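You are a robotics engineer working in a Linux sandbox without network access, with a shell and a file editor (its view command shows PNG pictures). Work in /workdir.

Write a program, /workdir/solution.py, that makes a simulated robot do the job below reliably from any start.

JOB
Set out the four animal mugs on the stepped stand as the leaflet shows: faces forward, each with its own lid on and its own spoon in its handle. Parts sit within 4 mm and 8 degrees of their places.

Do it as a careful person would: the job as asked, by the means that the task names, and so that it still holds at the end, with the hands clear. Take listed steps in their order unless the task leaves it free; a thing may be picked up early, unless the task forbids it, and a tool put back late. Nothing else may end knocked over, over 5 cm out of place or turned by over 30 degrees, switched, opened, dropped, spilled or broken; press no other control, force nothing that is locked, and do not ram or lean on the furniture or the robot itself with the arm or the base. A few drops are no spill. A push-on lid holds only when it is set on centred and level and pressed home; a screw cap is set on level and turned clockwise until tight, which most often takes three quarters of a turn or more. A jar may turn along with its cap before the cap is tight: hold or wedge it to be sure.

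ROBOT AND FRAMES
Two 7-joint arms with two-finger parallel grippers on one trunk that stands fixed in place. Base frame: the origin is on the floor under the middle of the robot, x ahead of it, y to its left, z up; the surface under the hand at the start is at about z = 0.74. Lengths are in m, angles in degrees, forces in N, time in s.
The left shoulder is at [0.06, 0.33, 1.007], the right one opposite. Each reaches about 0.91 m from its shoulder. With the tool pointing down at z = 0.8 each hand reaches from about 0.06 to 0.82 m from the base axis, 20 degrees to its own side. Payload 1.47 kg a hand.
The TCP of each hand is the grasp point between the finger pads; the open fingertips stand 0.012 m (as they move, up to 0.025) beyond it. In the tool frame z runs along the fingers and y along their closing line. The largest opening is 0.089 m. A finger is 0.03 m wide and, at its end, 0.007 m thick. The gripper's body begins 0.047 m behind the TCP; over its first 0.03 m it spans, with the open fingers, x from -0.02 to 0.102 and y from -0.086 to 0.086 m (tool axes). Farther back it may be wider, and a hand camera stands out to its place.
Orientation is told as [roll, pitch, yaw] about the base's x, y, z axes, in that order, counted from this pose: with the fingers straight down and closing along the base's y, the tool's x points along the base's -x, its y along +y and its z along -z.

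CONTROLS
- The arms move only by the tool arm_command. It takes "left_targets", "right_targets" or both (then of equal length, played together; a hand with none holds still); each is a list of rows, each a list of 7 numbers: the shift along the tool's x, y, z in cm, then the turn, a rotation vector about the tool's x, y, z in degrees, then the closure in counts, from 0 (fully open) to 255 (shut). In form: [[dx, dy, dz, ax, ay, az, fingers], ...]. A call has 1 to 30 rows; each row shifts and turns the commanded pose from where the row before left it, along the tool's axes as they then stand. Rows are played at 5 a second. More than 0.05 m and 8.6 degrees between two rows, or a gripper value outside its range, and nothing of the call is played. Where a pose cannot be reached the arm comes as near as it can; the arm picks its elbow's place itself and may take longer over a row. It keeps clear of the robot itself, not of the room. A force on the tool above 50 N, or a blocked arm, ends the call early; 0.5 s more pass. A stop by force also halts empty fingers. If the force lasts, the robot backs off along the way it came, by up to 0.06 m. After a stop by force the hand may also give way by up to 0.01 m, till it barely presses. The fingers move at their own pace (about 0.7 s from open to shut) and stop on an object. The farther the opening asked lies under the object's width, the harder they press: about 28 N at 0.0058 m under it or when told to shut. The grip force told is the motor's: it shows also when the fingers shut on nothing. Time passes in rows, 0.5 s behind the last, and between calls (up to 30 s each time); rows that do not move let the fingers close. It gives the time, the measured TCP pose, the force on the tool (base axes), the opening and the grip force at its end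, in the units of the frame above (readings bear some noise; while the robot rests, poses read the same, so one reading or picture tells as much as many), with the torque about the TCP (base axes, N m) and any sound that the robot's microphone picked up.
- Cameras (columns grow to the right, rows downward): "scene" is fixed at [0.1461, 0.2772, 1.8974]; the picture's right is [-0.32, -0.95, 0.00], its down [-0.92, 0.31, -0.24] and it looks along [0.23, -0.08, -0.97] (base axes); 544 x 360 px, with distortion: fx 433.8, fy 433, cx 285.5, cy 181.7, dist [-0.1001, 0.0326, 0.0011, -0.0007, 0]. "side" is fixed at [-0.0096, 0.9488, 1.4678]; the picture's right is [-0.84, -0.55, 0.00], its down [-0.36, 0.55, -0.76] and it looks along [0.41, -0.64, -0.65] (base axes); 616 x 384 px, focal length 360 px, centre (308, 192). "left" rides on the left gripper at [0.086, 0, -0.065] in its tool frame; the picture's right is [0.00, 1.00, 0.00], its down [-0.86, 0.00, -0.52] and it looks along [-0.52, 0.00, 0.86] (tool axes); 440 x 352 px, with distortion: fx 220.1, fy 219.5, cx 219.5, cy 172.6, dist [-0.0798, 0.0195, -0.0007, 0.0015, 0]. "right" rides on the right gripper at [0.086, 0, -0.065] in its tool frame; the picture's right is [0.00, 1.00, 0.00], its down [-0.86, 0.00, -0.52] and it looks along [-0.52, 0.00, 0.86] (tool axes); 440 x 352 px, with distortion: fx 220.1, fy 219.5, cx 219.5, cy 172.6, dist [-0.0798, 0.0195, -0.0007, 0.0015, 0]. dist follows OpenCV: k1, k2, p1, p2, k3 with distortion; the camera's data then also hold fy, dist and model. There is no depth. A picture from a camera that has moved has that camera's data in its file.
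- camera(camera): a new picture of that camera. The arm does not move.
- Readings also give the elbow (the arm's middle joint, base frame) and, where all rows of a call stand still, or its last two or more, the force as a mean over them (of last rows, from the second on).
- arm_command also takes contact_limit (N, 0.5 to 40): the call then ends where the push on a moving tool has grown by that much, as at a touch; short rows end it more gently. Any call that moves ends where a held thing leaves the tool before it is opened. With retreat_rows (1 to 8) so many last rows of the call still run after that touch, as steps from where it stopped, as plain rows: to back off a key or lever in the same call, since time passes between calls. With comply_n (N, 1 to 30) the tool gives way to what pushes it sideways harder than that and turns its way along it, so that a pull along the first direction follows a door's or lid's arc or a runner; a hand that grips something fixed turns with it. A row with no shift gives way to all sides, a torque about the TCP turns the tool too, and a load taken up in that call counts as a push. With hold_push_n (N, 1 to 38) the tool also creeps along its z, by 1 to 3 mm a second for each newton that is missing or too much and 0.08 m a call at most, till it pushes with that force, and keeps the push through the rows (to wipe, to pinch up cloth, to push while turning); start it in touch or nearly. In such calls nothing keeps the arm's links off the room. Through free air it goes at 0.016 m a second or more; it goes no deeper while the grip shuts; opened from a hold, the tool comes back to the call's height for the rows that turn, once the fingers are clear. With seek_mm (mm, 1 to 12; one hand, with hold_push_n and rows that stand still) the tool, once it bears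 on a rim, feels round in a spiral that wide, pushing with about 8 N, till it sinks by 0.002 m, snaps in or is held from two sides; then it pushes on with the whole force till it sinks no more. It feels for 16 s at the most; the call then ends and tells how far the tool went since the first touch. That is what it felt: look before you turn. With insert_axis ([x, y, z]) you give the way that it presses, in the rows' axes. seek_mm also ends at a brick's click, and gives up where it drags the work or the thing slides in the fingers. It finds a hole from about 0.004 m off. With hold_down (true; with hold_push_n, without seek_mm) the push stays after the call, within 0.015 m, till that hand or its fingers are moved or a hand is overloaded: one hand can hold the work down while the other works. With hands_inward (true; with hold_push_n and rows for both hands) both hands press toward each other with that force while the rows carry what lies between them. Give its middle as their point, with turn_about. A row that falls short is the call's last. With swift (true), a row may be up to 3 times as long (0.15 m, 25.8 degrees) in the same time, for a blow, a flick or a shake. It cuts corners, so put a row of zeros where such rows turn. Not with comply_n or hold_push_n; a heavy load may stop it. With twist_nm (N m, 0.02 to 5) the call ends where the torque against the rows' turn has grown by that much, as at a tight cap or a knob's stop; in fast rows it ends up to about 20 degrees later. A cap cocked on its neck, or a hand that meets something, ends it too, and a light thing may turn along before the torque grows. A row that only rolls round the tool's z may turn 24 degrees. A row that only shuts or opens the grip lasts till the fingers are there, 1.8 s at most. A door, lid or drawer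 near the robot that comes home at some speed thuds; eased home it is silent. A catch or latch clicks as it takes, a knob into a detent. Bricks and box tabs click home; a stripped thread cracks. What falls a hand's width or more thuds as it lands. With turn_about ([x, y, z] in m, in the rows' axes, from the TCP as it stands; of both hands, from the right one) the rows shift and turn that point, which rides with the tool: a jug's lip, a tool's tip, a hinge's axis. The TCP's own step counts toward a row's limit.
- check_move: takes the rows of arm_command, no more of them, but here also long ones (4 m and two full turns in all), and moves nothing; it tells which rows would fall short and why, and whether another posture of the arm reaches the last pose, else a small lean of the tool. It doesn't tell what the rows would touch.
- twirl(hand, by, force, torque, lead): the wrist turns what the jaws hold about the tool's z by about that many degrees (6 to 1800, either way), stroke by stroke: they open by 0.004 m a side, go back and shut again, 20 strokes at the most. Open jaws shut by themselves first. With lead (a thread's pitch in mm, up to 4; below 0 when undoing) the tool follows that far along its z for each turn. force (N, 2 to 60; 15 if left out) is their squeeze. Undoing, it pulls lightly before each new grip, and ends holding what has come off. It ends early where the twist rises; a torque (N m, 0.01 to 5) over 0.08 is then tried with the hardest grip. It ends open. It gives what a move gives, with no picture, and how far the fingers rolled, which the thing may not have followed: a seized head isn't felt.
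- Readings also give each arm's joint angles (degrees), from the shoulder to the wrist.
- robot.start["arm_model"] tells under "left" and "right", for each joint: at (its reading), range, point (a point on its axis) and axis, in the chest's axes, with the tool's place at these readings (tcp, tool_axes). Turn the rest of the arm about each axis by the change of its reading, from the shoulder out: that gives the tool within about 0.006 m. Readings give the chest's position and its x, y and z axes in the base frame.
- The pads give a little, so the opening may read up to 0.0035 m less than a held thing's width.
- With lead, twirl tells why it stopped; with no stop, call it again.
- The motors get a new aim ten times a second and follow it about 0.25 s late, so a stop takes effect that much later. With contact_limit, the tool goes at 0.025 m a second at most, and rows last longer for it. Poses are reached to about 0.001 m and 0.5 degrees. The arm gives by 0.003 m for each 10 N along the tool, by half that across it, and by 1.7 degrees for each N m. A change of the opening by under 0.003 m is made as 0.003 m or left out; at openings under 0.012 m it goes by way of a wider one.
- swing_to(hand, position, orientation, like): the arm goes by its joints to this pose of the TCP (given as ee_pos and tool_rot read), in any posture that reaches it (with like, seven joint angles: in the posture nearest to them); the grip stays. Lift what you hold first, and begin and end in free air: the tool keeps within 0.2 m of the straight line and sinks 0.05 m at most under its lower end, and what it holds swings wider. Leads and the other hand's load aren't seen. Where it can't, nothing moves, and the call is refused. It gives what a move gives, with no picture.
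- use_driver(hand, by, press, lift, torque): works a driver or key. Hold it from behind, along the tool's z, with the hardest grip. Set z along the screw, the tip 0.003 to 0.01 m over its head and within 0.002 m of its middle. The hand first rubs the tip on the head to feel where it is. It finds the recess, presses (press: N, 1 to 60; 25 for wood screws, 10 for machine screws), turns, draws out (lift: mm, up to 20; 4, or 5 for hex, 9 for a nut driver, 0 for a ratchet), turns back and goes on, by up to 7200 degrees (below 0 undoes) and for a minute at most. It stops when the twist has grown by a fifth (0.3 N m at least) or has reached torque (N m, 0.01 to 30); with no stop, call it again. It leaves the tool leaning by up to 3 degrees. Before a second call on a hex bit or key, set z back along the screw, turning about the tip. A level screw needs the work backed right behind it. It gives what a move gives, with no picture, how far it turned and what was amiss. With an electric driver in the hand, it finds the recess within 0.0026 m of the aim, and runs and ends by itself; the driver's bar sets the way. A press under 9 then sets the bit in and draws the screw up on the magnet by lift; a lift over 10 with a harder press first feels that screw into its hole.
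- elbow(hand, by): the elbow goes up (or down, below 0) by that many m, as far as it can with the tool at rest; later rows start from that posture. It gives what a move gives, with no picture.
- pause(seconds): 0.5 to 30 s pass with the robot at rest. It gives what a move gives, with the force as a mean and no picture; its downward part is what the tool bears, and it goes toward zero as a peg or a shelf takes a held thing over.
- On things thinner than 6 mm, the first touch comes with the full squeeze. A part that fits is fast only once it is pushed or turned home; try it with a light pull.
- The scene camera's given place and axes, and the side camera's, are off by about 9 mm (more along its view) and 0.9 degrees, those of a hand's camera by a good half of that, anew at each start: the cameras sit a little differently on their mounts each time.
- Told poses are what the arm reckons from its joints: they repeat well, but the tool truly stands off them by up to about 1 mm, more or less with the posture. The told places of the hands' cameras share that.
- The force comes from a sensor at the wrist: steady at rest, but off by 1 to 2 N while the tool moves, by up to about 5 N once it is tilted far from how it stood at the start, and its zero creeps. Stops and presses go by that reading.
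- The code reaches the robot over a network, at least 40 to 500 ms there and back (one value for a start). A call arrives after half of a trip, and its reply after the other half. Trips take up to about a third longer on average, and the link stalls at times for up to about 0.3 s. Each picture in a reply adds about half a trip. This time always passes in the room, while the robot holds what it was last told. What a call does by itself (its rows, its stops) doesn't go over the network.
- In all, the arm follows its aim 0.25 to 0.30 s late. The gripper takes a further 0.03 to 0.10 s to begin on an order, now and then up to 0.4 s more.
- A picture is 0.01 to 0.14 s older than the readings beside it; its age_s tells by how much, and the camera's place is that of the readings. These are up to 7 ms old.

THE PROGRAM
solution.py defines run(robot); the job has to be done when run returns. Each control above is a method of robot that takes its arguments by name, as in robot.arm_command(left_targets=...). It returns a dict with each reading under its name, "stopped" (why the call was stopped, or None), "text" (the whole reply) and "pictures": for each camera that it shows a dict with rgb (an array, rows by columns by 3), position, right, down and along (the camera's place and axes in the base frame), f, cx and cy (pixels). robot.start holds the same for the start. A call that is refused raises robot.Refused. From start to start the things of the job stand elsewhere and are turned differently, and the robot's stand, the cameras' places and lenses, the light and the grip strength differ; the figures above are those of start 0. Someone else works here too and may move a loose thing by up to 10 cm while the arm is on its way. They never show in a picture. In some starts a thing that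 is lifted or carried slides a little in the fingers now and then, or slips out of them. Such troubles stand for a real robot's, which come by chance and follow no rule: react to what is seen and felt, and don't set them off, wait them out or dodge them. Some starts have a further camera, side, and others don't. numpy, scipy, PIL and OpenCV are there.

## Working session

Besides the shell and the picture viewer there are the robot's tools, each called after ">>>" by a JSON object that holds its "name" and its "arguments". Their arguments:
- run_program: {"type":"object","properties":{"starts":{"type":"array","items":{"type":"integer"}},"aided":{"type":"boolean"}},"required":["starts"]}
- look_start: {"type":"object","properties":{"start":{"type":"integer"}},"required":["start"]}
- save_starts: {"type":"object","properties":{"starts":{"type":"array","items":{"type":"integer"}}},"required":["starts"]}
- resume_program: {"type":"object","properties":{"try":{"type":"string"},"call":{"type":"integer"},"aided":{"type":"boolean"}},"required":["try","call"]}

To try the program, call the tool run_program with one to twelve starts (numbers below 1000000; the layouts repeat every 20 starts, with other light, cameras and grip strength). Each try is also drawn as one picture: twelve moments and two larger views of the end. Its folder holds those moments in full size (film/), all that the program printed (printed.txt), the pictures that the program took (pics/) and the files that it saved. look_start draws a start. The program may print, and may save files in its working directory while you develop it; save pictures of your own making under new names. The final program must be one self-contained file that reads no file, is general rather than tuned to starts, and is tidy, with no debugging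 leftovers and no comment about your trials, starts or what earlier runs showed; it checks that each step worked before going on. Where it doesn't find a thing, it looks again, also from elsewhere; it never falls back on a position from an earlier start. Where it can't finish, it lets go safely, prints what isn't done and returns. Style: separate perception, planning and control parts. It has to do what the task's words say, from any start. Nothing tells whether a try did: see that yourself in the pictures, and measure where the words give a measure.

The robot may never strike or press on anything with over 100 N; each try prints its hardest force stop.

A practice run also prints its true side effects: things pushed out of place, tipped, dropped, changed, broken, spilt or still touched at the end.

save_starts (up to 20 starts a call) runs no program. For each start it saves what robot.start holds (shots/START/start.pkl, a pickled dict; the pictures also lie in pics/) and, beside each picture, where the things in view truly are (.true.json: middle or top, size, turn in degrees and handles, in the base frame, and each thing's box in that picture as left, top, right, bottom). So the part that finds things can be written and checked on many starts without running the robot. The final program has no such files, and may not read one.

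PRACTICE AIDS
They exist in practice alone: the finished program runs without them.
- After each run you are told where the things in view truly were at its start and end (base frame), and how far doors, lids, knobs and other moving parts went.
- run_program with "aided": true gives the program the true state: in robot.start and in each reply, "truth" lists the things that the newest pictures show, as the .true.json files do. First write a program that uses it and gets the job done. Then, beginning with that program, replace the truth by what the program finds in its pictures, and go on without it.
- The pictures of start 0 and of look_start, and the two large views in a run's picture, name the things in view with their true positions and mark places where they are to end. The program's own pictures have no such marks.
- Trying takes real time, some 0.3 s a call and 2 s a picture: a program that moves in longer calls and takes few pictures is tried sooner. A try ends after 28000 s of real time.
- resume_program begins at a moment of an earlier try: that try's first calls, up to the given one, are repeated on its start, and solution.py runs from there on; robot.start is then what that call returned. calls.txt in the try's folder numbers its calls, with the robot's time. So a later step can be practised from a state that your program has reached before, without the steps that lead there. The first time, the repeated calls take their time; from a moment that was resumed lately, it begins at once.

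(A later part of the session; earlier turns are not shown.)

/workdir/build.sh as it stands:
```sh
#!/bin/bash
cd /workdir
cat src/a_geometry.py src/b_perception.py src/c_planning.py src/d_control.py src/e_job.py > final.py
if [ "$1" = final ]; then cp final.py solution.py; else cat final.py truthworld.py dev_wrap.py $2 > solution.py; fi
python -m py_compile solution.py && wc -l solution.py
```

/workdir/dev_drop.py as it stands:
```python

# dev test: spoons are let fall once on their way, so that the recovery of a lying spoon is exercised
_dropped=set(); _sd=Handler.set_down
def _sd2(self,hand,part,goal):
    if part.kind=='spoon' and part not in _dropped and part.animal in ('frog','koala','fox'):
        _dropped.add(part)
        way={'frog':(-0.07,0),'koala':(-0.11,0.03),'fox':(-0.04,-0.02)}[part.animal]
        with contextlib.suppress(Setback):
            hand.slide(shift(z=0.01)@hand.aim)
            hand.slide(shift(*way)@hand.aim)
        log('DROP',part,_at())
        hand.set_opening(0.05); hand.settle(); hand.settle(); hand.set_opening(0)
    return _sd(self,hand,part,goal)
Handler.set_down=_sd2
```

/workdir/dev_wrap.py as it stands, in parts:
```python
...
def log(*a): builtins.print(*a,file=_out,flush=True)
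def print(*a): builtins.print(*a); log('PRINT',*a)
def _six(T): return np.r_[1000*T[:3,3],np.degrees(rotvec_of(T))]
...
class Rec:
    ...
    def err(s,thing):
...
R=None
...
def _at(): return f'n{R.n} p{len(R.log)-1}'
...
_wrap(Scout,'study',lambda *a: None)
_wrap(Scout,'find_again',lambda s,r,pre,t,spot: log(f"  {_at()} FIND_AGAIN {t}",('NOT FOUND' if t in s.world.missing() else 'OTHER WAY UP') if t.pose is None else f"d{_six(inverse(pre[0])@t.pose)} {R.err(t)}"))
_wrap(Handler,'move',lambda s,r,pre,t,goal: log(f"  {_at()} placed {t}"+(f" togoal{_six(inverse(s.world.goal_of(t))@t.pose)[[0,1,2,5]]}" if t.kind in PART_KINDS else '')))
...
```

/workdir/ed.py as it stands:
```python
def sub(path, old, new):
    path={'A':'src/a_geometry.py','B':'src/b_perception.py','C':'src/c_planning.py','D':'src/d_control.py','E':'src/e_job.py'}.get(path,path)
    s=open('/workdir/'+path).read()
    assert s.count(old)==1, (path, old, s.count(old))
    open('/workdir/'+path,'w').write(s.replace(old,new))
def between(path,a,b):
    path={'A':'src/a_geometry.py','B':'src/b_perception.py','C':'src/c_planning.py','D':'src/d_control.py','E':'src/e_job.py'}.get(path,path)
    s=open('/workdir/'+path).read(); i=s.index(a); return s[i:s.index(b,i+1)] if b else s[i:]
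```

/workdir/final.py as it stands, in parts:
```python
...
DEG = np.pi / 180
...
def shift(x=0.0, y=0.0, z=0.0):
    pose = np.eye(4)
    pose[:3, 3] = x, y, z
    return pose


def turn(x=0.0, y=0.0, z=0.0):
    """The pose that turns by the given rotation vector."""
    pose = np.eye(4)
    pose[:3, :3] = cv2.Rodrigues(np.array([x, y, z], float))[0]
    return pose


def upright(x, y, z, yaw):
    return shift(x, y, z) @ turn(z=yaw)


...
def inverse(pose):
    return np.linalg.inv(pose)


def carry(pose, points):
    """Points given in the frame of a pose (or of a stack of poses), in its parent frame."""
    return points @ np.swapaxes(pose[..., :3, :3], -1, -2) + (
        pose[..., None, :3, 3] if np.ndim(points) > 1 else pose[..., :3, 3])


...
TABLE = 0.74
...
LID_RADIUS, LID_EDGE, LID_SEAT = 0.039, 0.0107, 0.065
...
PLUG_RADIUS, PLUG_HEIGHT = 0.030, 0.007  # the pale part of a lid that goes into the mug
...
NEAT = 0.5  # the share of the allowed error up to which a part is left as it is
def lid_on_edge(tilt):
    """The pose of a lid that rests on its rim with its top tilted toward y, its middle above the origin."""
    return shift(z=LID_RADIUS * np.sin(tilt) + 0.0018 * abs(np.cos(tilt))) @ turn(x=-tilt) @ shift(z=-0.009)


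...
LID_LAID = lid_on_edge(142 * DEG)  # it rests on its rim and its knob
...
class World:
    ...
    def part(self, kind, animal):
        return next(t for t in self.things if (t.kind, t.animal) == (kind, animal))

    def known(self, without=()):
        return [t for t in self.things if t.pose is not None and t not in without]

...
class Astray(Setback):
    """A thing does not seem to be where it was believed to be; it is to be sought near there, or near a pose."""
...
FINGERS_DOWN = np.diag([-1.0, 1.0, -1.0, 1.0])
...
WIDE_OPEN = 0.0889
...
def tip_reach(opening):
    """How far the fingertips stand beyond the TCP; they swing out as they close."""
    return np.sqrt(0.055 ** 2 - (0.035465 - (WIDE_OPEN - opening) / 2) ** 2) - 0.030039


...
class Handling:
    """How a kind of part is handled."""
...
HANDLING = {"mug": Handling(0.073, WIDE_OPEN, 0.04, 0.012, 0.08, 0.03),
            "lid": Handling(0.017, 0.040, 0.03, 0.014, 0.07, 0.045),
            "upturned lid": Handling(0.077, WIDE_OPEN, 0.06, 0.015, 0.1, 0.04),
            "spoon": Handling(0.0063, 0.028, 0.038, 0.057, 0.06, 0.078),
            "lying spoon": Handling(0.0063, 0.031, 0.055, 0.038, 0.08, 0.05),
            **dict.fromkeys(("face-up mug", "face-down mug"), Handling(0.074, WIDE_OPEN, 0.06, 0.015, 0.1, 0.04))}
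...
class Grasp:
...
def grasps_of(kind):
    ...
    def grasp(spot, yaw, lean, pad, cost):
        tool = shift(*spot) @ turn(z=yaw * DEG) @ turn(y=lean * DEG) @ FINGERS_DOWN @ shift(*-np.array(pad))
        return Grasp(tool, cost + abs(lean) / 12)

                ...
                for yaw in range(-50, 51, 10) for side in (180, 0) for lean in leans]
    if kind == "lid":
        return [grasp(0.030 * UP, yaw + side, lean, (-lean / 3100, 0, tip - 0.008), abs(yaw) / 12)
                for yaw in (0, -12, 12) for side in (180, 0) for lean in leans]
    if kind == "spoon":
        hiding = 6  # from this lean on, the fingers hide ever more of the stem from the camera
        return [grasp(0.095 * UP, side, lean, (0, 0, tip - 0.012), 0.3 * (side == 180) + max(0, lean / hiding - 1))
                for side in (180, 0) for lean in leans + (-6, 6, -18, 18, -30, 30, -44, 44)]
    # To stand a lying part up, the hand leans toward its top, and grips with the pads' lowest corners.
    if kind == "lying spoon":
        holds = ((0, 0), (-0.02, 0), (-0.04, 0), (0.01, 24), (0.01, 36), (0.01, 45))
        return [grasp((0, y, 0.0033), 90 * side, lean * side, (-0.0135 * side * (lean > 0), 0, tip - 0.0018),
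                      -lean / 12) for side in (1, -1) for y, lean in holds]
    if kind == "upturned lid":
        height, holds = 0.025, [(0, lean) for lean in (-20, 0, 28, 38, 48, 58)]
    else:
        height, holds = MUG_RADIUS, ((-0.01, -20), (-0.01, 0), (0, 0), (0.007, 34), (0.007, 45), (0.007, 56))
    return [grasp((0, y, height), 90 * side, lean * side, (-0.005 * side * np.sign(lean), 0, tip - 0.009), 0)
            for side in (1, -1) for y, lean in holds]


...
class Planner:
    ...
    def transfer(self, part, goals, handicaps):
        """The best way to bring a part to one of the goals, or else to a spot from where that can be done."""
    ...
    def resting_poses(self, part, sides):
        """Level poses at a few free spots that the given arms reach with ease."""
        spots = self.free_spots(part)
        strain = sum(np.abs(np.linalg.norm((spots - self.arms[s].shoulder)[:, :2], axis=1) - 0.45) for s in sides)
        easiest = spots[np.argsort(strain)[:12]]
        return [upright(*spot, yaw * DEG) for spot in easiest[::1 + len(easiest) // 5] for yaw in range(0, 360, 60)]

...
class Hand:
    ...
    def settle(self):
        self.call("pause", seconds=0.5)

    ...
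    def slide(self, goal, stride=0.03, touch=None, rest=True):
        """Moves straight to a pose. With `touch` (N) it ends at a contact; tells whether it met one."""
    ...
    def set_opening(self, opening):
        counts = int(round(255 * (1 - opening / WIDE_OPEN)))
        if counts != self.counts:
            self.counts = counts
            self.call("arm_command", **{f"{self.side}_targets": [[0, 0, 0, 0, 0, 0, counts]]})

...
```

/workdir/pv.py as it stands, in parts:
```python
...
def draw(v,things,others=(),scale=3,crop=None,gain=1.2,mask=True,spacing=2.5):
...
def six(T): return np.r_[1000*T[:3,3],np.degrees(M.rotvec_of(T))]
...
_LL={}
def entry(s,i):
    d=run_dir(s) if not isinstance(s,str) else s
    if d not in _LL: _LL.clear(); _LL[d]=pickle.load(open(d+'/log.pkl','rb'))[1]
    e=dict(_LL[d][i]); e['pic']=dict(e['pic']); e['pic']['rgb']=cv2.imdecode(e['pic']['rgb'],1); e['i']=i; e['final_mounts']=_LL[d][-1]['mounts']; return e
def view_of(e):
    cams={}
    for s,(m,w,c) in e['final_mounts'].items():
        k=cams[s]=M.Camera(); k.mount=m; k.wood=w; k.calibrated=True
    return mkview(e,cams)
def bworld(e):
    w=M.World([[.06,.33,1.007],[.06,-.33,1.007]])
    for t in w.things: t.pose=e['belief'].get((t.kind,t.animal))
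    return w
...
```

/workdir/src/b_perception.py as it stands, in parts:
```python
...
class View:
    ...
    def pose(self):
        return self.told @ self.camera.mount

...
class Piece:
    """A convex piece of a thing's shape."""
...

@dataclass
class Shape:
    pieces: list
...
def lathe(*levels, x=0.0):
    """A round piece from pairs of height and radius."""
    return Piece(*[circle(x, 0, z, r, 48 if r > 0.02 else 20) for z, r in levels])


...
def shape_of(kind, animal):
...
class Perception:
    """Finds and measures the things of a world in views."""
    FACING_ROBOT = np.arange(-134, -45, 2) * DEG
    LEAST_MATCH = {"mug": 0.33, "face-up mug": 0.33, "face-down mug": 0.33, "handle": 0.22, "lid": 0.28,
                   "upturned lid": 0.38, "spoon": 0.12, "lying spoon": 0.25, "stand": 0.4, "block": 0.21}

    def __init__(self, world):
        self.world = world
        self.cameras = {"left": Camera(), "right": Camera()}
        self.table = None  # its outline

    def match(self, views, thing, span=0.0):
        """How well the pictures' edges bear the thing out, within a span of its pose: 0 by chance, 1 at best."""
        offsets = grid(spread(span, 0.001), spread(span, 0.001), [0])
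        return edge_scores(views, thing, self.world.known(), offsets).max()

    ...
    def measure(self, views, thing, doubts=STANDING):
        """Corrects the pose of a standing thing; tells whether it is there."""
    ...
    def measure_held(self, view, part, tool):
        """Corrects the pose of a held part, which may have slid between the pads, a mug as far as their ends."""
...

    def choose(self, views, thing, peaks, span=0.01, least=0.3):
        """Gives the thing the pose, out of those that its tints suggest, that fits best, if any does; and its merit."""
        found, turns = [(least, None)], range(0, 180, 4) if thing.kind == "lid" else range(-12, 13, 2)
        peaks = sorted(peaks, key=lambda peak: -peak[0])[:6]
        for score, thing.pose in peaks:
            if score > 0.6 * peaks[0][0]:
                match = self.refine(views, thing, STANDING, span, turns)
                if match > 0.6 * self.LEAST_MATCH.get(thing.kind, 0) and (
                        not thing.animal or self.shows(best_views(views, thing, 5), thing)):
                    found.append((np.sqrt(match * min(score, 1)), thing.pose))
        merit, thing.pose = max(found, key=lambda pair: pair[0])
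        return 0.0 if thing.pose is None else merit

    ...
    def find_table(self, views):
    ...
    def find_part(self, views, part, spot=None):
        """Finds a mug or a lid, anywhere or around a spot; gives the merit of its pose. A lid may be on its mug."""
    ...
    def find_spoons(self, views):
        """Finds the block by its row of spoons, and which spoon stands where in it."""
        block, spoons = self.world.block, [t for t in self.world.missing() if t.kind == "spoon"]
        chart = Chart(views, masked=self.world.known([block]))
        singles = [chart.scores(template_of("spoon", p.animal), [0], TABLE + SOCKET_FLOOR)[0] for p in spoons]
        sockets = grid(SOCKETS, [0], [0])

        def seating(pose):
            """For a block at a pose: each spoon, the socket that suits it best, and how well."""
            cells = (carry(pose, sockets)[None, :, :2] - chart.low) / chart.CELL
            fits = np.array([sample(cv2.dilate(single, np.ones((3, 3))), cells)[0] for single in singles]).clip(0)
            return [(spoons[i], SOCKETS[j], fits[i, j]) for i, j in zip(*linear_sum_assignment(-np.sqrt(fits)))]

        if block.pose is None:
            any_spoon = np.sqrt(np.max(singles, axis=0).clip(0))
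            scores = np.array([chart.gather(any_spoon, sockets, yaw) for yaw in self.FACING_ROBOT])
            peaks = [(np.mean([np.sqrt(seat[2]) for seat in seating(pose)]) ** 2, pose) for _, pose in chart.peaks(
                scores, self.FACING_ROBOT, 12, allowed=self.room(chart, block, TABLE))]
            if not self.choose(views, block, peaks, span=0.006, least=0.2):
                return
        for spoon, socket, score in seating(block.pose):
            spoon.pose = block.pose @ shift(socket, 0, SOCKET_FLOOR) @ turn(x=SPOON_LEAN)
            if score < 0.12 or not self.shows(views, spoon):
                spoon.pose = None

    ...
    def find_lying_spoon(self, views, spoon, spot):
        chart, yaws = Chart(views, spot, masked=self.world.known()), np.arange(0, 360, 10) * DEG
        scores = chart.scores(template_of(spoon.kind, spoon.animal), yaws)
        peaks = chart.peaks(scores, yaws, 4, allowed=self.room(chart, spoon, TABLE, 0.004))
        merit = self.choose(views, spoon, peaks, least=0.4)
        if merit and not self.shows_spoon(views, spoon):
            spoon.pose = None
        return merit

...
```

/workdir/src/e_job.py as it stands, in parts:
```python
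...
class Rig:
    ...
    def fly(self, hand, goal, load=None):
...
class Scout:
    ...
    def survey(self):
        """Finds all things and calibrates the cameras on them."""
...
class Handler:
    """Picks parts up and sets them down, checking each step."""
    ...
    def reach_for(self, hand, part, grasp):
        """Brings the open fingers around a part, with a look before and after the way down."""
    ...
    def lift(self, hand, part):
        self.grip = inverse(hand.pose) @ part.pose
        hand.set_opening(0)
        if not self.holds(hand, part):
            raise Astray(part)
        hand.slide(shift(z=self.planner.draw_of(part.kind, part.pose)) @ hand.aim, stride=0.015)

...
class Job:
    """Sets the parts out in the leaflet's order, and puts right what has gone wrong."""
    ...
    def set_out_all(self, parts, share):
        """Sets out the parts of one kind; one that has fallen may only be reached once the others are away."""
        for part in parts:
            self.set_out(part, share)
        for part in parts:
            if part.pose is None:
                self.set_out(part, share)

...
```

```bash
cd /workdir && export OMP_NUM_THREADS=1 OPENBLAS_NUM_THREADS=1 && python - <<'E'
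from ed import *
sub('dev_wrap.py','''else f"d{_six(inverse(pre[0])@t.pose)} {R.err(t)}"''','''else f"d{_six(inverse(pre[0])@t.pose) if pre[0] is not None else ''} {R.err(t)}"''')
print(between('C','    # To stand a lying part','@dataclass\nclass Transfer'))
sub('C','''    return [grasp((0, y, height), 90 * side, lean * side, (-0.005 * side * np.sign(lean), 0, tip - 0.009), 0)
            for side in (1, -1) for y, lean in holds]''','''    halfway = 42  # from this lean, it leans about as far to the other side at the end
    return [grasp((0, y, height), 90 * side, lean * side, (-0.005 * side * np.sign(lean), 0, tip - 0.009),
                  (abs(lean - halfway) - abs(lean)) / 12) for side in (1, -1) for y, lean in holds]''')
E
cat > dev_flip.py <<'E'

# dev test: lids are laid upside down once, so that their recovery is exercised
_flipped=set(); _go=grasps_of; _steep=[False]; _H=HANDLING['lid']; _mv=Handler.move
def grasps_of(kind):
    if kind=='lid' and _steep[0]:
        tip=tip_reach(0.077)
        return [Grasp(shift(z=0.0095)@turn(z=yaw*DEG)@turn(y=lean*DEG)@FINGERS_DOWN@shift(0.0115*np.sign(lean),0,0.004-tip),0) for yaw in (90,-90) for lean in (-28,40,50,58)]
    return _go(kind)
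def _mv2(self,part,goals):
    if part.kind!='lid' or part in _flipped: return _mv(self,part,goals)
    _flipped.add(part); _steep[0]=True; HANDLING['lid']=Handling(0.077,WIDE_OPEN,0.05,0.02,0.08,0.04)
    try:
        ends=[shift(z=0.028)@lid_on_edge(112*DEG)@turn(z=a) for a in (0,np.pi)]
        goals2=[p@e for s in self.rig.hands for p in self.planner.resting_poses(part,[s]) for e in ends]
        rel=self.planner.relay; self.planner.relay=lambda *a: None
        try: tr=self.planner.transfer(part,goals2,{'left':0,'right':0})
        except Setback: tr=None
        self.planner.relay=rel
        if tr:
            hand=self.rig.hands[tr.side]
            self.reach_for(hand,part,tr.grasp.tool); self.lift(hand,part); part.pose=hand.pose@self.grip
            self.rig.fly(hand,tr.goal@inverse(self.grip),part)
            log('TIP',part,_at()); hand.set_opening(WIDE_OPEN); hand.settle(); hand.settle()
            hand.slide(shift(z=0.08)@hand.aim); part.pose=upright(*tr.goal[:2,3],TABLE,0); self.scout.faced.discard(part)
    finally: _steep[0]=False; HANDLING['lid']=_H
    if tr: raise Astray(part)
    return _mv(self,part,goals)
Handler.move=_mv2
Job.ATTEMPTS=7
def _run_lids(self):
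    self.scout.survey(); self.set_out_all(self.world.parts[:4],NEAT); self.set_out_all(self.world.parts[4:8],NEAT)
Job.run=_run_lids
E
./build.sh dev dev_flip.py
```

```text
    # To stand a lying part up, the hand leans toward its top, and grips with the pads' lowest corners.
    if kind == "lying spoon":
        holds = ((0, 0), (-0.02, 0), (-0.04, 0), (0.01, 24), (0.01, 36), (0.01, 45))
        return [grasp((0, y, 0.0033), 90 * side, lean * side, (-0.0135 * side * (lean > 0), 0, tip - 0.0018),
                      -lean / 12) for side in (1, -1) for y, lean in holds]
    if kind == "upturned lid":
        height, holds = 0.025, [(0, lean) for lean in (-20, 0, 28, 38, 48, 58)]
    else:
        height, holds = MUG_RADIUS, ((-0.01, -20), (-0.01, 0), (0, 0), (0.007, 34), (0.007, 45), (0.007, 56))
    return [grasp((0, y, height), 90 * side, lean * side, (-0.005 * side * np.sign(lean), 0, tip - 0.009), 0)
            for side in (1, -1) for y, lean in holds]



2259 solution.py
```

>>> {"name": "run_program", "arguments": {"starts": [383,386,394], "aided": true}}

```text
start 383: the program ran to its end; ended at 1005 s after 481 calls; force stops 0; side effects: none; picture: runs/036_start383/film.png
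truly, at the start (base frame, m): stepped mug stand middle [0.385, 0.16, 0.773], turned -90.0 degrees; bunny mug middle [0.273, 0.386, 0.776], turned -94.0 degrees; bunny lid middle [0.573, 0.027, 0.762], turned -43.0 degrees; pink china spoon middle [0.452, -0.098, 0.803], turned -101.0 degrees; frog mug middle [0.444, 0.543, 0.776], turned -53.0 degrees; frog lid middle [0.323, -0.111, 0.758], turned -35.0 degrees; green china spoon middle [0.432, -0.2, 0.803], turned -101.0 degrees; fox mug middle [0.583, 0.392, 0.776], turned 39.0 degrees; fox lid middle [0.563, -0.089, 0.758], turned -5.0 degrees; orange china spoon middle [0.442, -0.149, 0.803], turned -101.0 degrees; koala mug middle [0.295, 0.539, 0.776], turned 64.0 degrees; koala lid middle [0.298, -0.252, 0.758], turned -117.0 degrees; grey china spoon middle [0.461, -0.047, 0.803], turned -101.0 degrees; spoon block middle [0.448, -0.123, 0.758], turned -101.0 degrees; mug display leaflet middle [0.754, 0.071, 0.873], turned -92.0 degrees
truly, at the end (base frame, m): stepped mug stand middle [0.385, 0.16, 0.773], turned -90.0 degrees; bunny mug middle [0.446, 0.238, 0.838], turned -90.0 degrees; bunny lid middle [0.446, 0.256, 0.889], turned -90.0 degrees; pink china spoon middle [0.452, -0.098, 0.803], turned -101.0 degrees; frog mug middle [0.445, 0.082, 0.838], turned -90.0 degrees; frog lid middle [0.446, 0.099, 0.885], turned -89.0 degrees; green china spoon middle [0.432, -0.2, 0.803], turned -101.0 degrees; fox mug middle [0.33, 0.238, 0.8], turned -90.0 degrees; fox lid middle [0.332, 0.256, 0.847], turned -90.0 degrees; orange china spoon middle [0.442, -0.149, 0.803], turned -101.0 degrees; koala mug middle [0.33, 0.083, 0.8], turned -90.0 degrees; koala lid middle [0.331, 0.101, 0.847], turned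 -91.0 degrees; grey china spoon middle [0.461, -0.047, 0.803], turned -101.0 degrees; red glass pane middle [0.355, -0.695, 0.794], turned -90.0 degrees; red glass pane middle [0.355, -0.775, 0.794], turned -90.0 degrees; teal glass pane middle [0.455, -0.695, 0.794], turned -90.0 degrees
Not in place: the frog spoon (not set out)
Not in place: the bunny spoon (not set out)
Not in place: the koala spoon (not set out)
Not in place: the fox spoon (not set out)

start 386: the program ran to its end; ended at 1047 s after 564 calls; force stops 0; side effects: none; picture: runs/036_start386/film.png
truly, at the start (base frame, m): stepped mug stand middle [0.562, 0.244, 0.773], turned -11.0 degrees; bunny mug middle [0.381, 0.515, 0.776], turned -110.0 degrees; bunny lid middle [0.497, -0.113, 0.762], turned -130.0 degrees; pink china spoon middle [0.649, -0.028, 0.803], turned -99.0 degrees; frog mug middle [0.656, 0.609, 0.776], turned -148.0 degrees; frog lid middle [0.371, 0.031, 0.758], turned -89.0 degrees; green china spoon middle [0.633, -0.13, 0.803], turned -99.0 degrees; fox mug middle [0.529, 0.547, 0.776], turned -85.0 degrees; fox lid middle [0.376, -0.085, 0.758], turned -69.0 degrees; orange china spoon middle [0.641, -0.079, 0.803], turned -99.0 degrees; koala mug middle [0.444, 0.713, 0.776], turned -36.0 degrees; koala lid middle [0.541, 0.024, 0.758], turned -98.0 degrees; grey china spoon middle [0.658, 0.024, 0.803], turned -99.0 degrees; mug display leaflet middle [0.849, 0.226, 0.873], turned -91.0 degrees; spoon block middle [0.647, -0.054, 0.758], turned -99.0 degrees
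truly, at the end (base frame, m): stepped mug stand middle [0.562, 0.244, 0.773], turned -11.0 degrees; bunny mug middle [0.498, 0.318, 0.838], turned -11.0 degrees; bunny lid middle [0.481, 0.322, 0.889], turned -10.0 degrees; pink china spoon middle [0.649, -0.028, 0.803], turned -99.0 degrees; frog mug middle [0.65, 0.288, 0.838], turned -11.0 degrees; frog lid middle [0.634, 0.291, 0.885], turned -11.0 degrees; green china spoon middle [0.633, -0.13, 0.803], turned -99.0 degrees; fox mug middle [0.476, 0.204, 0.8], turned -11.0 degrees; fox lid middle [0.46, 0.207, 0.847], turned -11.0 degrees; orange china spoon middle [0.641, -0.079, 0.803], turned -99.0 degrees; koala mug middle [0.628, 0.176, 0.8], turned -11.0 degrees; koala lid middle [0.611, 0.178, 0.847], turned -11.0 degrees; grey china spoon middle [0.658, 0.024, 0.803], turned -99.0 degrees; red glass pane middle [0.455, -0.595, 0.794], turned -90.0 degrees
Not in place: the frog spoon (not set out)
Not in place: the bunny spoon (not set out)
Not in place: the koala spoon (not set out)
Not in place: the fox spoon (not set out)

start 394: the program ran to its end; ended at 1008 s after 613 calls; force stops 0; side effects: none; picture: runs/036_start394/film.png
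truly, at the start (base frame, m): stepped mug stand middle [0.482, 0.203, 0.773], turned -94.0 degrees; bunny mug middle [0.296, 0.429, 0.776], turned 165.0 degrees; bunny lid middle [0.416, -0.273, 0.762], turned -81.0 degrees; pink china spoon middle [0.517, -0.075, 0.803], turned -73.0 degrees; frog mug middle [0.424, 0.715, 0.776], turned 131.0 degrees; frog lid middle [0.275, -0.013, 0.758], turned -74.0 degrees; green china spoon middle [0.547, -0.174, 0.803], turned -73.0 degrees; fox mug middle [0.602, 0.457, 0.776], turned 77.0 degrees; fox lid middle [0.288, -0.271, 0.758], turned -98.0 degrees; orange china spoon middle [0.532, -0.125, 0.803], turned -73.0 degrees; koala mug middle [0.457, 0.509, 0.776], turned 164.0 degrees; koala lid middle [0.401, -0.03, 0.758], turned -74.0 degrees; grey china spoon middle [0.502, -0.025, 0.803], turned -73.0 degrees; spoon block middle [0.526, -0.099, 0.758], turned -73.0 degrees; mug display leaflet middle [0.735, 0.099, 0.873], turned -90.0 degrees
truly, at the end (base frame, m): stepped mug stand middle [0.482, 0.203, 0.773], turned -94.0 degrees; bunny mug middle [0.547, 0.277, 0.838], turned -94.0 degrees; bunny lid middle [0.549, 0.294, 0.889], turned -94.0 degrees; pink china spoon middle [0.517, -0.075, 0.803], turned -73.0 degrees; frog mug middle [0.537, 0.122, 0.838], turned -94.0 degrees; frog lid middle [0.539, 0.14, 0.885], turned -95.0 degrees; green china spoon middle [0.547, -0.174, 0.803], turned -73.0 degrees; fox mug middle [0.433, 0.285, 0.8], turned -93.0 degrees; fox lid middle [0.435, 0.303, 0.847], turned -93.0 degrees; orange china spoon middle [0.532, -0.125, 0.803], turned -73.0 degrees; koala mug middle [0.421, 0.129, 0.8], turned -94.0 degrees; koala lid middle [0.422, 0.147, 0.847], turned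 -94.0 degrees; grey china spoon middle [0.502, -0.025, 0.803], turned -73.0 degrees; red glass pane middle [0.355, -0.645, 0.794], turned -90.0 degrees; red glass pane middle [0.355, -0.725, 0.794], turned -90.0 degrees; red glass pane middle [0.355, -0.805, 0.794], turned -90.0 degrees
Not in place: the frog spoon (not set out)
Not in place: the bunny spoon (not set out)
Not in place: the koala spoon (not set out)
Not in place: the fox spoon (not set out)
```

```bash
cd /workdir && for d in runs/036*; do echo == $d; grep -h -E "upturned|TIP|SETBACK|STOP|REFUSED|Error|FIND_AGAIN" $d/dev.txt | grep -v "measure .* ok" | sed 's/  */ /g' | cut -c1-150 | head -50; done
```

```text
== runs/036_start383
TIP frog lid n183 p42
 n197 p44 choose frog upturned lid [1.07, 0.36, 0.35] m0.70
 n197 p44 FIND_AGAIN frog lid OTHER WAY UP
frog upturned lid left grasp[ 0. 48. 90.] cost0.9 t 426.4
 n217 p49 held frog upturned lid m0.78 d[-0.5 -0.7 -0.1 -1.9 1. 3.6] togoal dc[-0.8 2.3 -0. ] tilt67/65
 n221 p50 held frog upturned lid m0.78 d[ 0.3 -0.1 0.4 -0. -0.2 1. ] togoal dc[-0.8 2.5 0.3] tilt65/63
 SETBACK move n224 p50: the frog lid is not where it was
 n233 p52 FIND_AGAIN frog lid d err[ 0.3 -0.6 -0. -179.9]
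TIP koala lid n321 p70
 n335 p72 FIND_AGAIN koala lid d[ -6.2 -40.1 -0. 0. 0. 169.4] err[ 0.4 -0.1 -0. 179.4]
TIP fox lid n396 p83
 n410 p85 choose fox upturned lid [0.88, 0.35, 0.35] m0.70
 n410 p85 FIND_AGAIN fox lid OTHER WAY UP
fox upturned lid left grasp[ 0. 48. 90.] cost0.9 t 872.6
 n430 p90 held fox upturned lid m0.78 d[-0.4 -0.5 0. -0.2 0.3 2.3] togoal dc[-0.4 2.9 -0.3] tilt65/63
 n434 p91 held fox upturned lid m0.77 d[-0.2 0.2 0.5 1.1 0.3 -0.3] togoal dc[-0.6 1.9 0.2] tilt64/63
 SETBACK move n437 p91: the fox lid is not where it was
 n446 p93 FIND_AGAIN fox lid d err[ 0.5 -0.6 0. 179.7]
== runs/036_start386
TIP frog lid n179 p41
 n193 p43 choose frog upturned lid [1.07, 0.5, 0.39] m0.71
 n193 p43 FIND_AGAIN frog lid OTHER WAY UP
frog upturned lid left grasp[ 0. 48. 90.] cost0.8 t 376.0
 n212 p48 held frog upturned lid m0.78 d[ 0.3 -1.2 -0.4 -1. -0.2 2.7] togoal dc[-2.4 0.8 0.5] tilt66/64
 n216 p49 held frog upturned lid m0.76 d[-0. 0.2 0.7 0.2 0.2 0.8] togoal dc[-2. 0.6 0.6] tilt65/63
 SETBACK move n219 p49: the frog lid is not where it was
 n228 p51 FIND_AGAIN frog lid d err[ -0.4 -0.1 -0. -173.4]
TIP bunny lid n284 p62
 n297 p64 choose bunny upturned lid [0.98, 0.43, 0.41] m0.72
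 n297 p64 FIND_AGAIN bunny lid OTHER WAY UP
bunny upturned lid right grasp[ -0. -38. -90.] cost0.4 t 577.0
 n310 p68 measure bunny upturned lid FAIL m0.30 d[ 0. -0. 0.] dc[-0.3 0.5 1.7] tilt139/139
 SETBACK move n312 p68: the bunny upturned lid is not where it was
 n320 p70 FIND_AGAIN bunny upturned lid d[-0.5 -1.6 -1.5 0.1 -0. 0.9] dc[ 0.9 -0.6 0.1] tilt139/139
bunny upturned lid right grasp[ -0. -38. -90.] cost0.9 t 619.8
 n339 p75 held bunny upturned lid m0.03 d[-0. 0. 0. -0. -0. 0.] togoal dc[ 0.2 0.4 -0.4] tilt65/63
 n343 p76 held bunny upturned lid m0.01 d[-0. 0. -0. -0. 0. 0.] togoal dc[-0.2 -0. -0.5] tilt65/63
 SETBACK move n346 p76: the bunny lid is not where it was
 n354 p78 FIND_AGAIN bunny lid d err[ -1.1 -0.3 0. 179.5]
TIP koala lid n412 p89
 n426 p91 FIND_AGAIN koala lid d[ 2.8 -36.3 0. 0. -0. 4.3] err[-0.1 0.2 0. 0.3]
TIP fox lid n477 p102
 n489 p104 choose fox upturned lid [0.91, 0.46, 0.44] m0.73
 n489 p104 FIND_AGAIN fox lid OTHER WAY UP
fox upturned lid left grasp[ 0. 48. 90.] cost0.8 t 921.7
 n511 p109 held fox upturned lid m0.77 d[-0.5 -0.7 -0.3 -0.7 0.8 1.4] togoal dc[-2.1 1.1 0.7] tilt66/63
 n515 p110 held fox upturned lid m0.74 d[-0.1 0.9 -0.1 2.3 -0. -1.1] togoal dc[-2.3 0.8 1.1] tilt63/61
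 SETBACK move n518 p110: the fox lid is not where it was
 n527 p112 FIND_AGAIN fox lid d err[ -0.9 -0.4 0. 179.8]
== runs/036_start394
 STOP 80 frog_mug:move/lift stopped in row 5 (left hand): the held thing left the tool; the commanded pose is now the measured one
 SETBACK move n85 p19: the frog mug is not where it was
 n93 p21 FIND_AGAIN frog mug d[-9.9 -0.8 -0. -0. 0. -1.7] err[ 0. -0.2 -0. -0.9]
TIP frog lid n209 p46
 n223 p48 choose frog upturned lid [1.1, 0.49, 0.38] m0.72
 n223 p48 FIND_AGAIN frog lid OTHER WAY UP
frog upturned lid left grasp[ 0. 48. 90.] cost0.9 t 384.1
 n243 p53 held frog upturned lid m0.75 d[-0.8 -1.1 -0.6 -0.7 0.7 4.9] togoal dc[-2.1 0.7 -0.1] tilt66/64
 n247 p54 held frog upturned lid m0.73 d[-0.4 -0.1 0.3 0.4 0.2 0. ] togoal dc[-2. 0.6 0.6] tilt64/63
 SETBACK move n250 p54: the frog lid is not where it was
 n259 p56 FIND_AGAIN frog lid d err[-0.2 0.3 0. -0. ]
 STOP 275 frog_lid:move/lift stopped in row 5 (left hand): the held thing left the tool; the commanded pose is now the measured one
 SETBACK move n280 p60: the frog lid is not where it was
 n289 p62 FIND_AGAIN frog lid d[ 1. 2.7 0. -0. 0. 0.7] err[-0. 0. 0. -0.3]
TIP bunny lid n348 p73
 n362 p75 choose bunny upturned lid [1.1, 0.47, 0.46] m0.76
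 n362 p75 FIND_AGAIN bunny lid OTHER WAY UP
bunny upturned lid left grasp[ -0. -38. -90.] cost0.4 t 610.0
 n381 p80 held bunny upturned lid m0.24 d[ 0. 0. 0. -0. 0. 0.] togoal dc[-0.4 -0.1 -0.9] tilt65/65
 n385 p81 held bunny upturned lid m0.28 d[ 0. -0. 0. -0. -0. 0.] togoal dc[-0.2 -0.2 -0.5] tilt65/65
 SETBACK move n388 p81: the bunny lid is not where it was
 n398 p83 FIND_AGAIN bunny lid d err[ 0.1 0.1 0. 179.8]
TIP koala lid n449 p94
 n463 p96 FIND_AGAIN koala lid d[ 3.5 -41.4 0. -0. -0. 3.5] err[-0.2 0.2 0. 0.5]
TIP fox lid n519 p107
 n532 p109 choose fox upturned lid [0.97, 0.33, 0.29] m0.76
 n532 p109 FIND_AGAIN fox lid OTHER WAY UP
fox upturned lid right grasp[-0. 58. 90.] cost2.7 t 884.7
 n556 p114 held fox upturned lid m0.61 d[ 0.1 -0.4 -0.9 -0.1 0.2 -0.2] togoal dc[-0.1 3.8 -1.6] tilt65/64
 n560 p115 held fox upturned lid m0.65 d[-0.4 0.3 -0. 0.3 0.2 -1.3] togoal dc[-0.1 4.1 -1. ] tilt65/64
 SETBACK move n563 p115: the fox lid is not where it was
 n572 p117 FIND_AGAIN fox lid d err[ -0.4 -1. -0. -179.9]
```

```bash
cd /workdir && export OMP_NUM_THREADS=1 OPENBLAS_NUM_THREADS=1 && grep -h "measure .*upturned" runs/036*/dev.txt | sed 's/  */ /g' | cut -d' ' -f2,3,5,9 | tr '\n' ';'; cat > t_x.py <<'E'
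from pv import *
ims=[]
for i in (67,68,75,49):
    e=entry(386,i); v=view_of(e); w=bworld(e); t=w.part('upturned lid','bunny' if i>60 else 'frog')
    ims.append(draw(v,[t],w.known(),crop=(t.pose[:3,3]+[0,0,.02],110),scale=2,mask=True,spacing=5))
cv2.imwrite('v/x.png',np.hstack(ims))
E
python t_x.py
```

```text
n204 p46 frog m0.71;n208 p47 frog m0.74;n211 p48 frog m0.75;n417 p87 fox m0.72;n421 p88 fox m0.77;n424 p89 fox m0.78;n199 p45 frog m0.70;n203 p46 frog m0.73;n206 p47 frog m0.74;n304 p66 bunny m0.67;n307 p67 bunny m0.56;n310 p68 bunny m0.30;n320 p70 bunny m0.72;n327 p72 bunny m0.67;n330 p73 bunny m0.56;n333 p74 bunny m0.42;n496 p106 fox m0.73;n500 p107 fox m0.74;n503 p108 fox m0.74;n230 p50 frog m0.67;n234 p51 frog m0.73;n237 p52 frog m0.74;n369 p77 bunny m0.63;n372 p78 bunny m0.55;n375 p79 bunny m0.43;n540 p111 fox m0.74;n545 p112 fox m0.80;n548 p113 fox m0.74;
```

View /workdir/v/x.png

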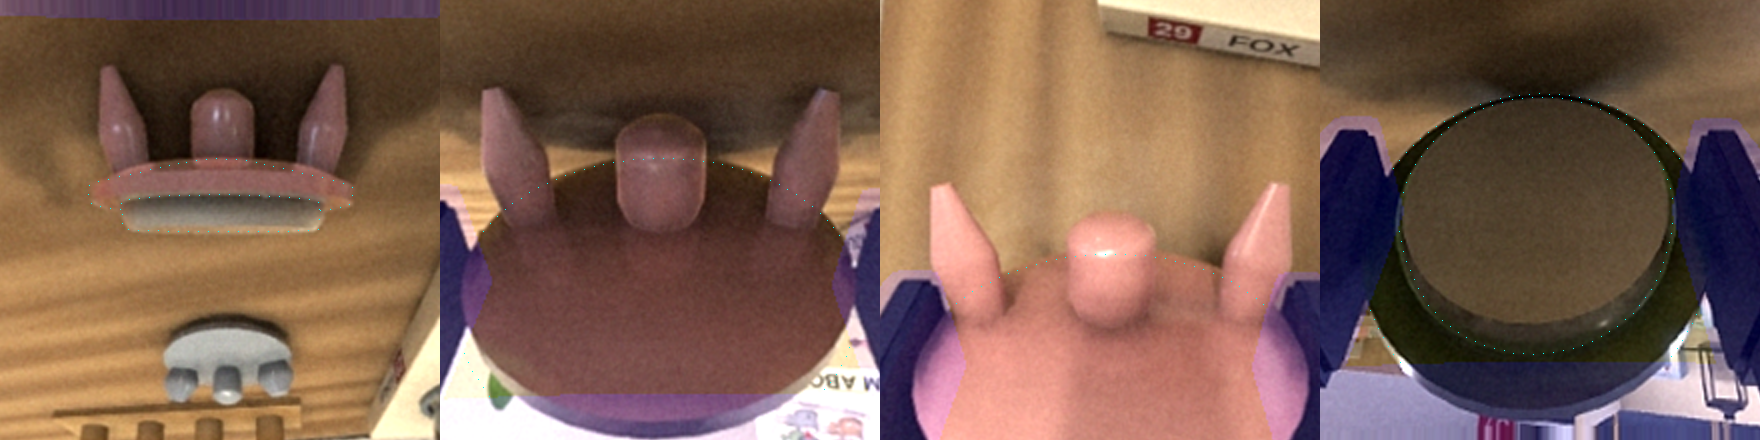

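```bash
cd /workdir && export OMP_NUM_THREADS=1 OPENBLAS_NUM_THREADS=1 && python - <<'E'
from ed import *
sub('B','''    if kind == "upturned lid":
        return Shape([Piece(carry(LID_LAID, piece.points)) for piece in (
            lathe((0, PLUG_RADIUS), (PLUG_HEIGHT, PLUG_RADIUS)),
            lathe((PLUG_HEIGHT, LID_RADIUS), (LID_EDGE, LID_RADIUS), (0.018, 0.012)))])
''','''    if kind == "upturned lid":  # without the ears, which may lie at any side
        plug, knob = lathe((0, PLUG_RADIUS), (PLUG_HEIGHT, PLUG_RADIUS)), shape_of("lid", animal).pieces[1]
        plate = lathe((PLUG_HEIGHT, LID_RADIUS), (LID_EDGE, LID_RADIUS), (0.018, 0.012))
        return Shape([Piece(carry(LID_LAID, piece.points)) for piece in (plug, plate, knob)])
''')
sub('B','"upturned lid": 0.38','"upturned lid": 0.33')
E
cat > t_x.py <<'E'
from pv import *
for s,idx,an in ((386,(67,68,73,74,75,76),'bunny'),(394,(78,79,80),'bunny'),(386,(46,47),'frog'),(394,(112,113),'fox')):
  for i in idx:
    e=entry(s,i); v=view_of(e); w=bworld(e); t=w.part('upturned lid',an); P=M.Perception(w); p=t.pose
    if 'watch' in e['tag']: P.measure_held(v,t,v.tool); ok=''
    else: ok=P.measure([v],t)
    print(s,i,e['tag'][-8:],ok,round(P.match([v],t),2),six(M.inverse(p)@t.pose).round(1))
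# false positives: search for upturned lids in scenes where the lid is simply absent / upright elsewhere
import pv
for s in (383,386,394):
    entry(s,0); L=list(pv._LL.values())[0]; idx=[i for i,e in enumerate(L) if 'find_again' in e['tag']][-2:]
    for views,spot,e in (([view_of(entry(s,i)) for i in range(10)],None,entry(s,18)),([view_of(entry(s,i)) for i in range(10,14)],'stand',entry(s,18))):
        w=bworld(e); P=M.Perception(w); P.find_table([view_of(entry(s,i)) for i in range(10)]); out=[]
        for an in M.ANIMALS:
            lid=w.part('lid',an); keep,lid.pose=lid.pose,None; t=w.part('upturned lid',an)
            out.append(round(P.find_part(views,t,None if spot is None else w.stand.pose[:2,3]),2)); t.pose=None; lid.pose=keep
        print(s,spot,out,flush=True)
E
python t_x.py
```

```text
386 67 each_for True 0.6 [ 0.6  3.1  3.3 -0.4  0.   0.2]
386 68 each_for True 0.37 [ 0.3  1.7 -0.   1.  -0.  -0.1]
386 73 each_for True 0.6 [ 0.5  2.5  3.4 -1.5  0.   0.3]
386 74 each_for True 0.44 [ 0.3 -2.  -1.  -0.   0.   0.8]
386 75 wn/watch  0.11 [-0.  0.  0. -0. -0.  0.]
386 76 wn/watch  0.14 [-0.  0. -0. -0.  0.  0.]
394 78 each_for True 0.6 [ 0.5  0.7  2.1  1.4 -0.  -0.9]
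394 79 each_for True 0.51 [ 0.2 -0.5 -0.2 -0.4 -0.  -0.1]
394 80 wn/watch  0.29 [ 0.  0.  0. -0.  0.  0.]
386 46 each_for True 0.73 [-0.6  0.8 -2.6  0.9 -0.  -1.2]
386 47 each_for True 0.74 [-0.5  0.2  0.8 -0.8  0.  -1.9]
394 112 each_for True 0.8 [ 0.2 -0.6 -1.8  2.  -0.   0.5]
394 113 each_for True 0.74 [ 0.  -0.9  0.1 -1.4  0.   0.2]
383 None [np.float64(0.51), np.float64(0.42), np.float64(0.5), 0.0]
383 stand [np.float64(0.38), 0.0, np.float64(0.4), np.float64(0.41)]
386 None [np.float64(0.48), np.float64(0.36), np.float64(0.51), 0.0]
386 stand [np.float64(0.37), 0.0, np.float64(0.39), np.float64(0.4)]
394 None [np.float64(0.52), np.float64(0.41), np.float64(0.5), 0.0]
394 stand [np.float64(0.4), np.float64(0.4), np.float64(0.4), np.float64(0.42)]
```

```bash
cd /workdir && export OMP_NUM_THREADS=1 OPENBLAS_NUM_THREADS=1 && python - <<'E'
from ed import *
sub('B','''    def choose(self, views, thing, peaks, span=0.01, least=0.3):''','''    def choose(self, views, thing, peaks, span=0.01):''')
sub('B','''        found, turns = [(least, None)], range(0, 180, 4) if thing.kind == "lid" else range(-12, 13, 2)
''','''        found = [(self.LEAST_MERIT.get(thing.kind, 0.3), None)]
        turns = range(0, 180, 4) if thing.kind == "lid" else range(-12, 13, 2)
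''')
sub('B',', span=0.006, least=0.2)',', span=0.006)')
sub('B','self.choose(views, spoon, peaks, least=0.4)','self.choose(views, spoon, peaks)')
sub('B','''"stand": 0.4, "block": 0.21}
''','''"stand": 0.4, "block": 0.21}
    LEAST_MERIT = {"upturned lid": 0.57, "lying spoon": 0.4, "block": 0.2}  # of edges and tints together
''')
s=open('dev_flip.py').read()
s=s[:s.index('Job.ATTEMPTS')].replace("_flipped=set();","_flipped=set(); _which=('koala',);").replace("if part.kind!='lid' or part in _flipped","if part.kind!='lid' or part.animal not in _which or part in _flipped").replace("shift(z=0.028)@lid_on_edge(112*DEG)","shift(z=0.04)@lid_on_edge(124*DEG)")
open('dev_both.py','w').write(s+open('dev_drop.py').read())
E
./build.sh dev dev_both.py
```

```text
2271 solution.py
```

>>> {"name": "run_program", "arguments": {"starts": [395,397,399], "aided": true}}

```text
start 395: the program ran to its end; ended at 1452 s after 862 calls; force stops 0; side effects: none; picture: runs/037_start395/film.png
truly, at the start (base frame, m): stepped mug stand middle [0.429, 0.178, 0.773], turned -7.0 degrees; bunny mug middle [0.315, 0.397, 0.776], turned -124.0 degrees; bunny lid middle [0.305, -0.311, 0.762], turned 85.0 degrees; pink china spoon middle [0.473, -0.098, 0.803], turned -88.0 degrees; frog mug middle [0.434, 0.596, 0.776], turned -100.0 degrees; frog lid middle [0.589, -0.133, 0.758], turned 111.0 degrees; green china spoon middle [0.477, -0.202, 0.803], turned -88.0 degrees; fox mug middle [0.506, 0.387, 0.776], turned -175.0 degrees; fox lid middle [0.37, -0.141, 0.758], turned 30.0 degrees; orange china spoon middle [0.475, -0.15, 0.803], turned -88.0 degrees; koala mug middle [0.293, 0.602, 0.776], turned 109.0 degrees; koala lid middle [0.281, -0.02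, 0.758], turned 177.0 degrees; grey china spoon middle [0.472, -0.046, 0.803], turned -88.0 degrees; mug display leaflet middle [0.711, 0.174, 0.873], turned -92.0 degrees; spoon block middle [0.476, -0.124, 0.758], turned -88.0 degrees
truly, at the end (base frame, m): stepped mug stand middle [0.429, 0.178, 0.773], turned -7.0 degrees; bunny mug middle [0.359, 0.247, 0.838], turned -7.0 degrees; bunny lid middle [0.34, 0.25, 0.889], turned -7.0 degrees; pink china spoon middle [0.406, 0.242, 0.877], turned -7.0 degrees; frog mug middle [0.514, 0.228, 0.838], turned -7.0 degrees; frog lid middle [0.497, 0.231, 0.885], turned -7.0 degrees; green china spoon middle [0.56, 0.223, 0.877], turned 173.0 degrees; fox mug middle [0.346, 0.132, 0.8], turned -6.0 degrees; fox lid middle [0.328, 0.133, 0.847], turned -7.0 degrees; orange china spoon middle [0.392, 0.127, 0.839], turned 173.0 degrees; koala mug middle [0.5, 0.114, 0.8], turned -7.0 degrees; koala lid middle [0.483, 0.116, 0.847], turned -8.0 degrees; grey china spoon middle [0.546, 0.108, 0.839], turned 173.0 degrees; red glass pane middle [0.355, -0.695, 0.794], turned -90.0 degrees; red glass pane middle [0.355, -0.775, 0.794], turned -90.0 degrees; teal glass pane middle [0.455, -0.695, 0.794], turned -90.0 degrees
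All parts are in their places.

start 397: the program ran to its end; ended at 2112 s after 1223 calls; force stops 0; side effects: none; picture: runs/037_start397/film.png
truly, at the start (base frame, m): stepped mug stand middle [0.485, 0.21, 0.773], turned -90.0 degrees; bunny mug middle [0.392, 0.476, 0.776], turned -20.0 degrees; bunny lid middle [0.491, -0.144, 0.762], turned -101.0 degrees; pink china spoon middle [0.584, -0.066, 0.803], turned -88.0 degrees; frog mug middle [0.632, 0.673, 0.776], turned 73.0 degrees; frog lid middle [0.515, -0.302, 0.758], turned -109.0 degrees; green china spoon middle [0.588, -0.17, 0.803], turned -88.0 degrees; fox mug middle [0.549, 0.492, 0.776], turned -123.0 degrees; fox lid middle [0.384, -0.268, 0.758], turned -126.0 degrees; orange china spoon middle [0.586, -0.118, 0.803], turned -88.0 degrees; koala mug middle [0.432, 0.639, 0.776], turned -50.0 degrees; koala lid middle [0.473, -0.03, 0.758], turned -77.0 degrees; grey china spoon middle [0.583, -0.014, 0.803], turned -88.0 degrees; spoon block middle [0.587, -0.092, 0.758], turned -88.0 degrees
truly, at the end (base frame, m): stepped mug stand middle [0.485, 0.21, 0.773], turned -90.0 degrees; bunny mug middle [0.546, 0.286, 0.838], turned -92.0 degrees; bunny lid middle [0.546, 0.304, 0.889], turned -92.0 degrees; pink china spoon middle [0.544, 0.239, 0.877], turned -90.0 degrees; frog mug middle [0.545, 0.132, 0.838], turned -90.0 degrees; frog lid middle [0.546, 0.151, 0.885], turned -91.0 degrees; green china spoon middle [0.56, -0.158, 0.752], turned 119.0 degrees; fox mug middle [0.43, 0.286, 0.8], turned -90.0 degrees; fox lid middle [0.43, 0.304, 0.847], turned -89.0 degrees; orange china spoon middle [0.43, 0.24, 0.839], turned 90.0 degrees; koala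 mug middle [0.43, 0.134, 0.8], turned -89.0 degrees; koala lid middle [0.43, 0.151, 0.847], turned -90.0 degrees; grey china spoon middle [0.43, 0.088, 0.839], turned 89.0 degrees; red glass pane middle [0.455, -0.645, 0.794], turned -90.0 degrees; red glass pane middle [0.455, -0.725, 0.794], turned -90.0 degrees; red glass pane middle [0.455, -0.805, 0.794], turned -90.0 degrees
Not in place: the frog spoon (not found)

start 399: the program ran to its end; ended at 2505 s after 1750 calls; force stops 0; side effects: none; picture: runs/037_start399/film.png
truly, at the start (base frame, m): stepped mug stand middle [0.397, 0.163, 0.773], turned -89.0 degrees; bunny mug middle [0.379, 0.442, 0.776], turned 69.0 degrees; bunny lid middle [0.433, -0.221, 0.762], turned -104.0 degrees; pink china spoon middle [0.559, -0.023, 0.803], turned -89.0 degrees; frog mug middle [0.465, 0.603, 0.776], turned -50.0 degrees; frog lid middle [0.326, -0.06, 0.758], turned -111.0 degrees; green china spoon middle [0.561, -0.127, 0.803], turned -89.0 degrees; fox mug middle [0.555, 0.435, 0.776], turned -44.0 degrees; fox lid middle [0.322, -0.202, 0.758], turned 99.0 degrees; orange china spoon middle [0.56, -0.075, 0.803], turned -89.0 degrees; koala mug middle [0.319, 0.597, 0.776], turned 84.0 degrees; koala lid middle [0.463, -0.102, 0.758], turned -73.0 degrees; grey china spoon middle [0.558, 0.029, 0.803], turned -89.0 degrees; spoon block middle [0.561, -0.049, 0.758], turned -89.0 degrees
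truly, at the end (base frame, m): stepped mug stand middle [0.397, 0.163, 0.773], turned -89.0 degrees; bunny mug middle [0.456, 0.241, 0.838], turned -89.0 degrees; bunny lid middle [0.456, 0.259, 0.889], turned -89.0 degrees; pink china spoon middle [0.457, 0.194, 0.877], turned -90.0 degrees; frog mug middle [0.459, 0.086, 0.838], turned -88.0 degrees; frog lid middle [0.459, 0.105, 0.885], turned -89.0 degrees; green china spoon middle [0.46, 0.041, 0.877], turned 90.0 degrees; fox mug middle [0.341, 0.241, 0.8], turned -89.0 degrees; fox lid middle [0.342, 0.258, 0.847], turned -89.0 degrees; orange china spoon middle [0.529, -0.027, 0.751], turned -126.0 degrees; koala mug middle [0.343, 0.085, 0.8], turned -89.0 degrees; koala lid middle [0.343, 0.104, 0.847], turned -88.0 degrees; grey china spoon middle [0.344, 0.039, 0.839], turned -89.0 degrees; red glass pane middle [0.405, -0.695, 0.794], turned -90.0 degrees; teal glass pane middle [0.505, -0.695, 0.794], turned -90.0 degrees
Not in place: the fox spoon (not found)
```

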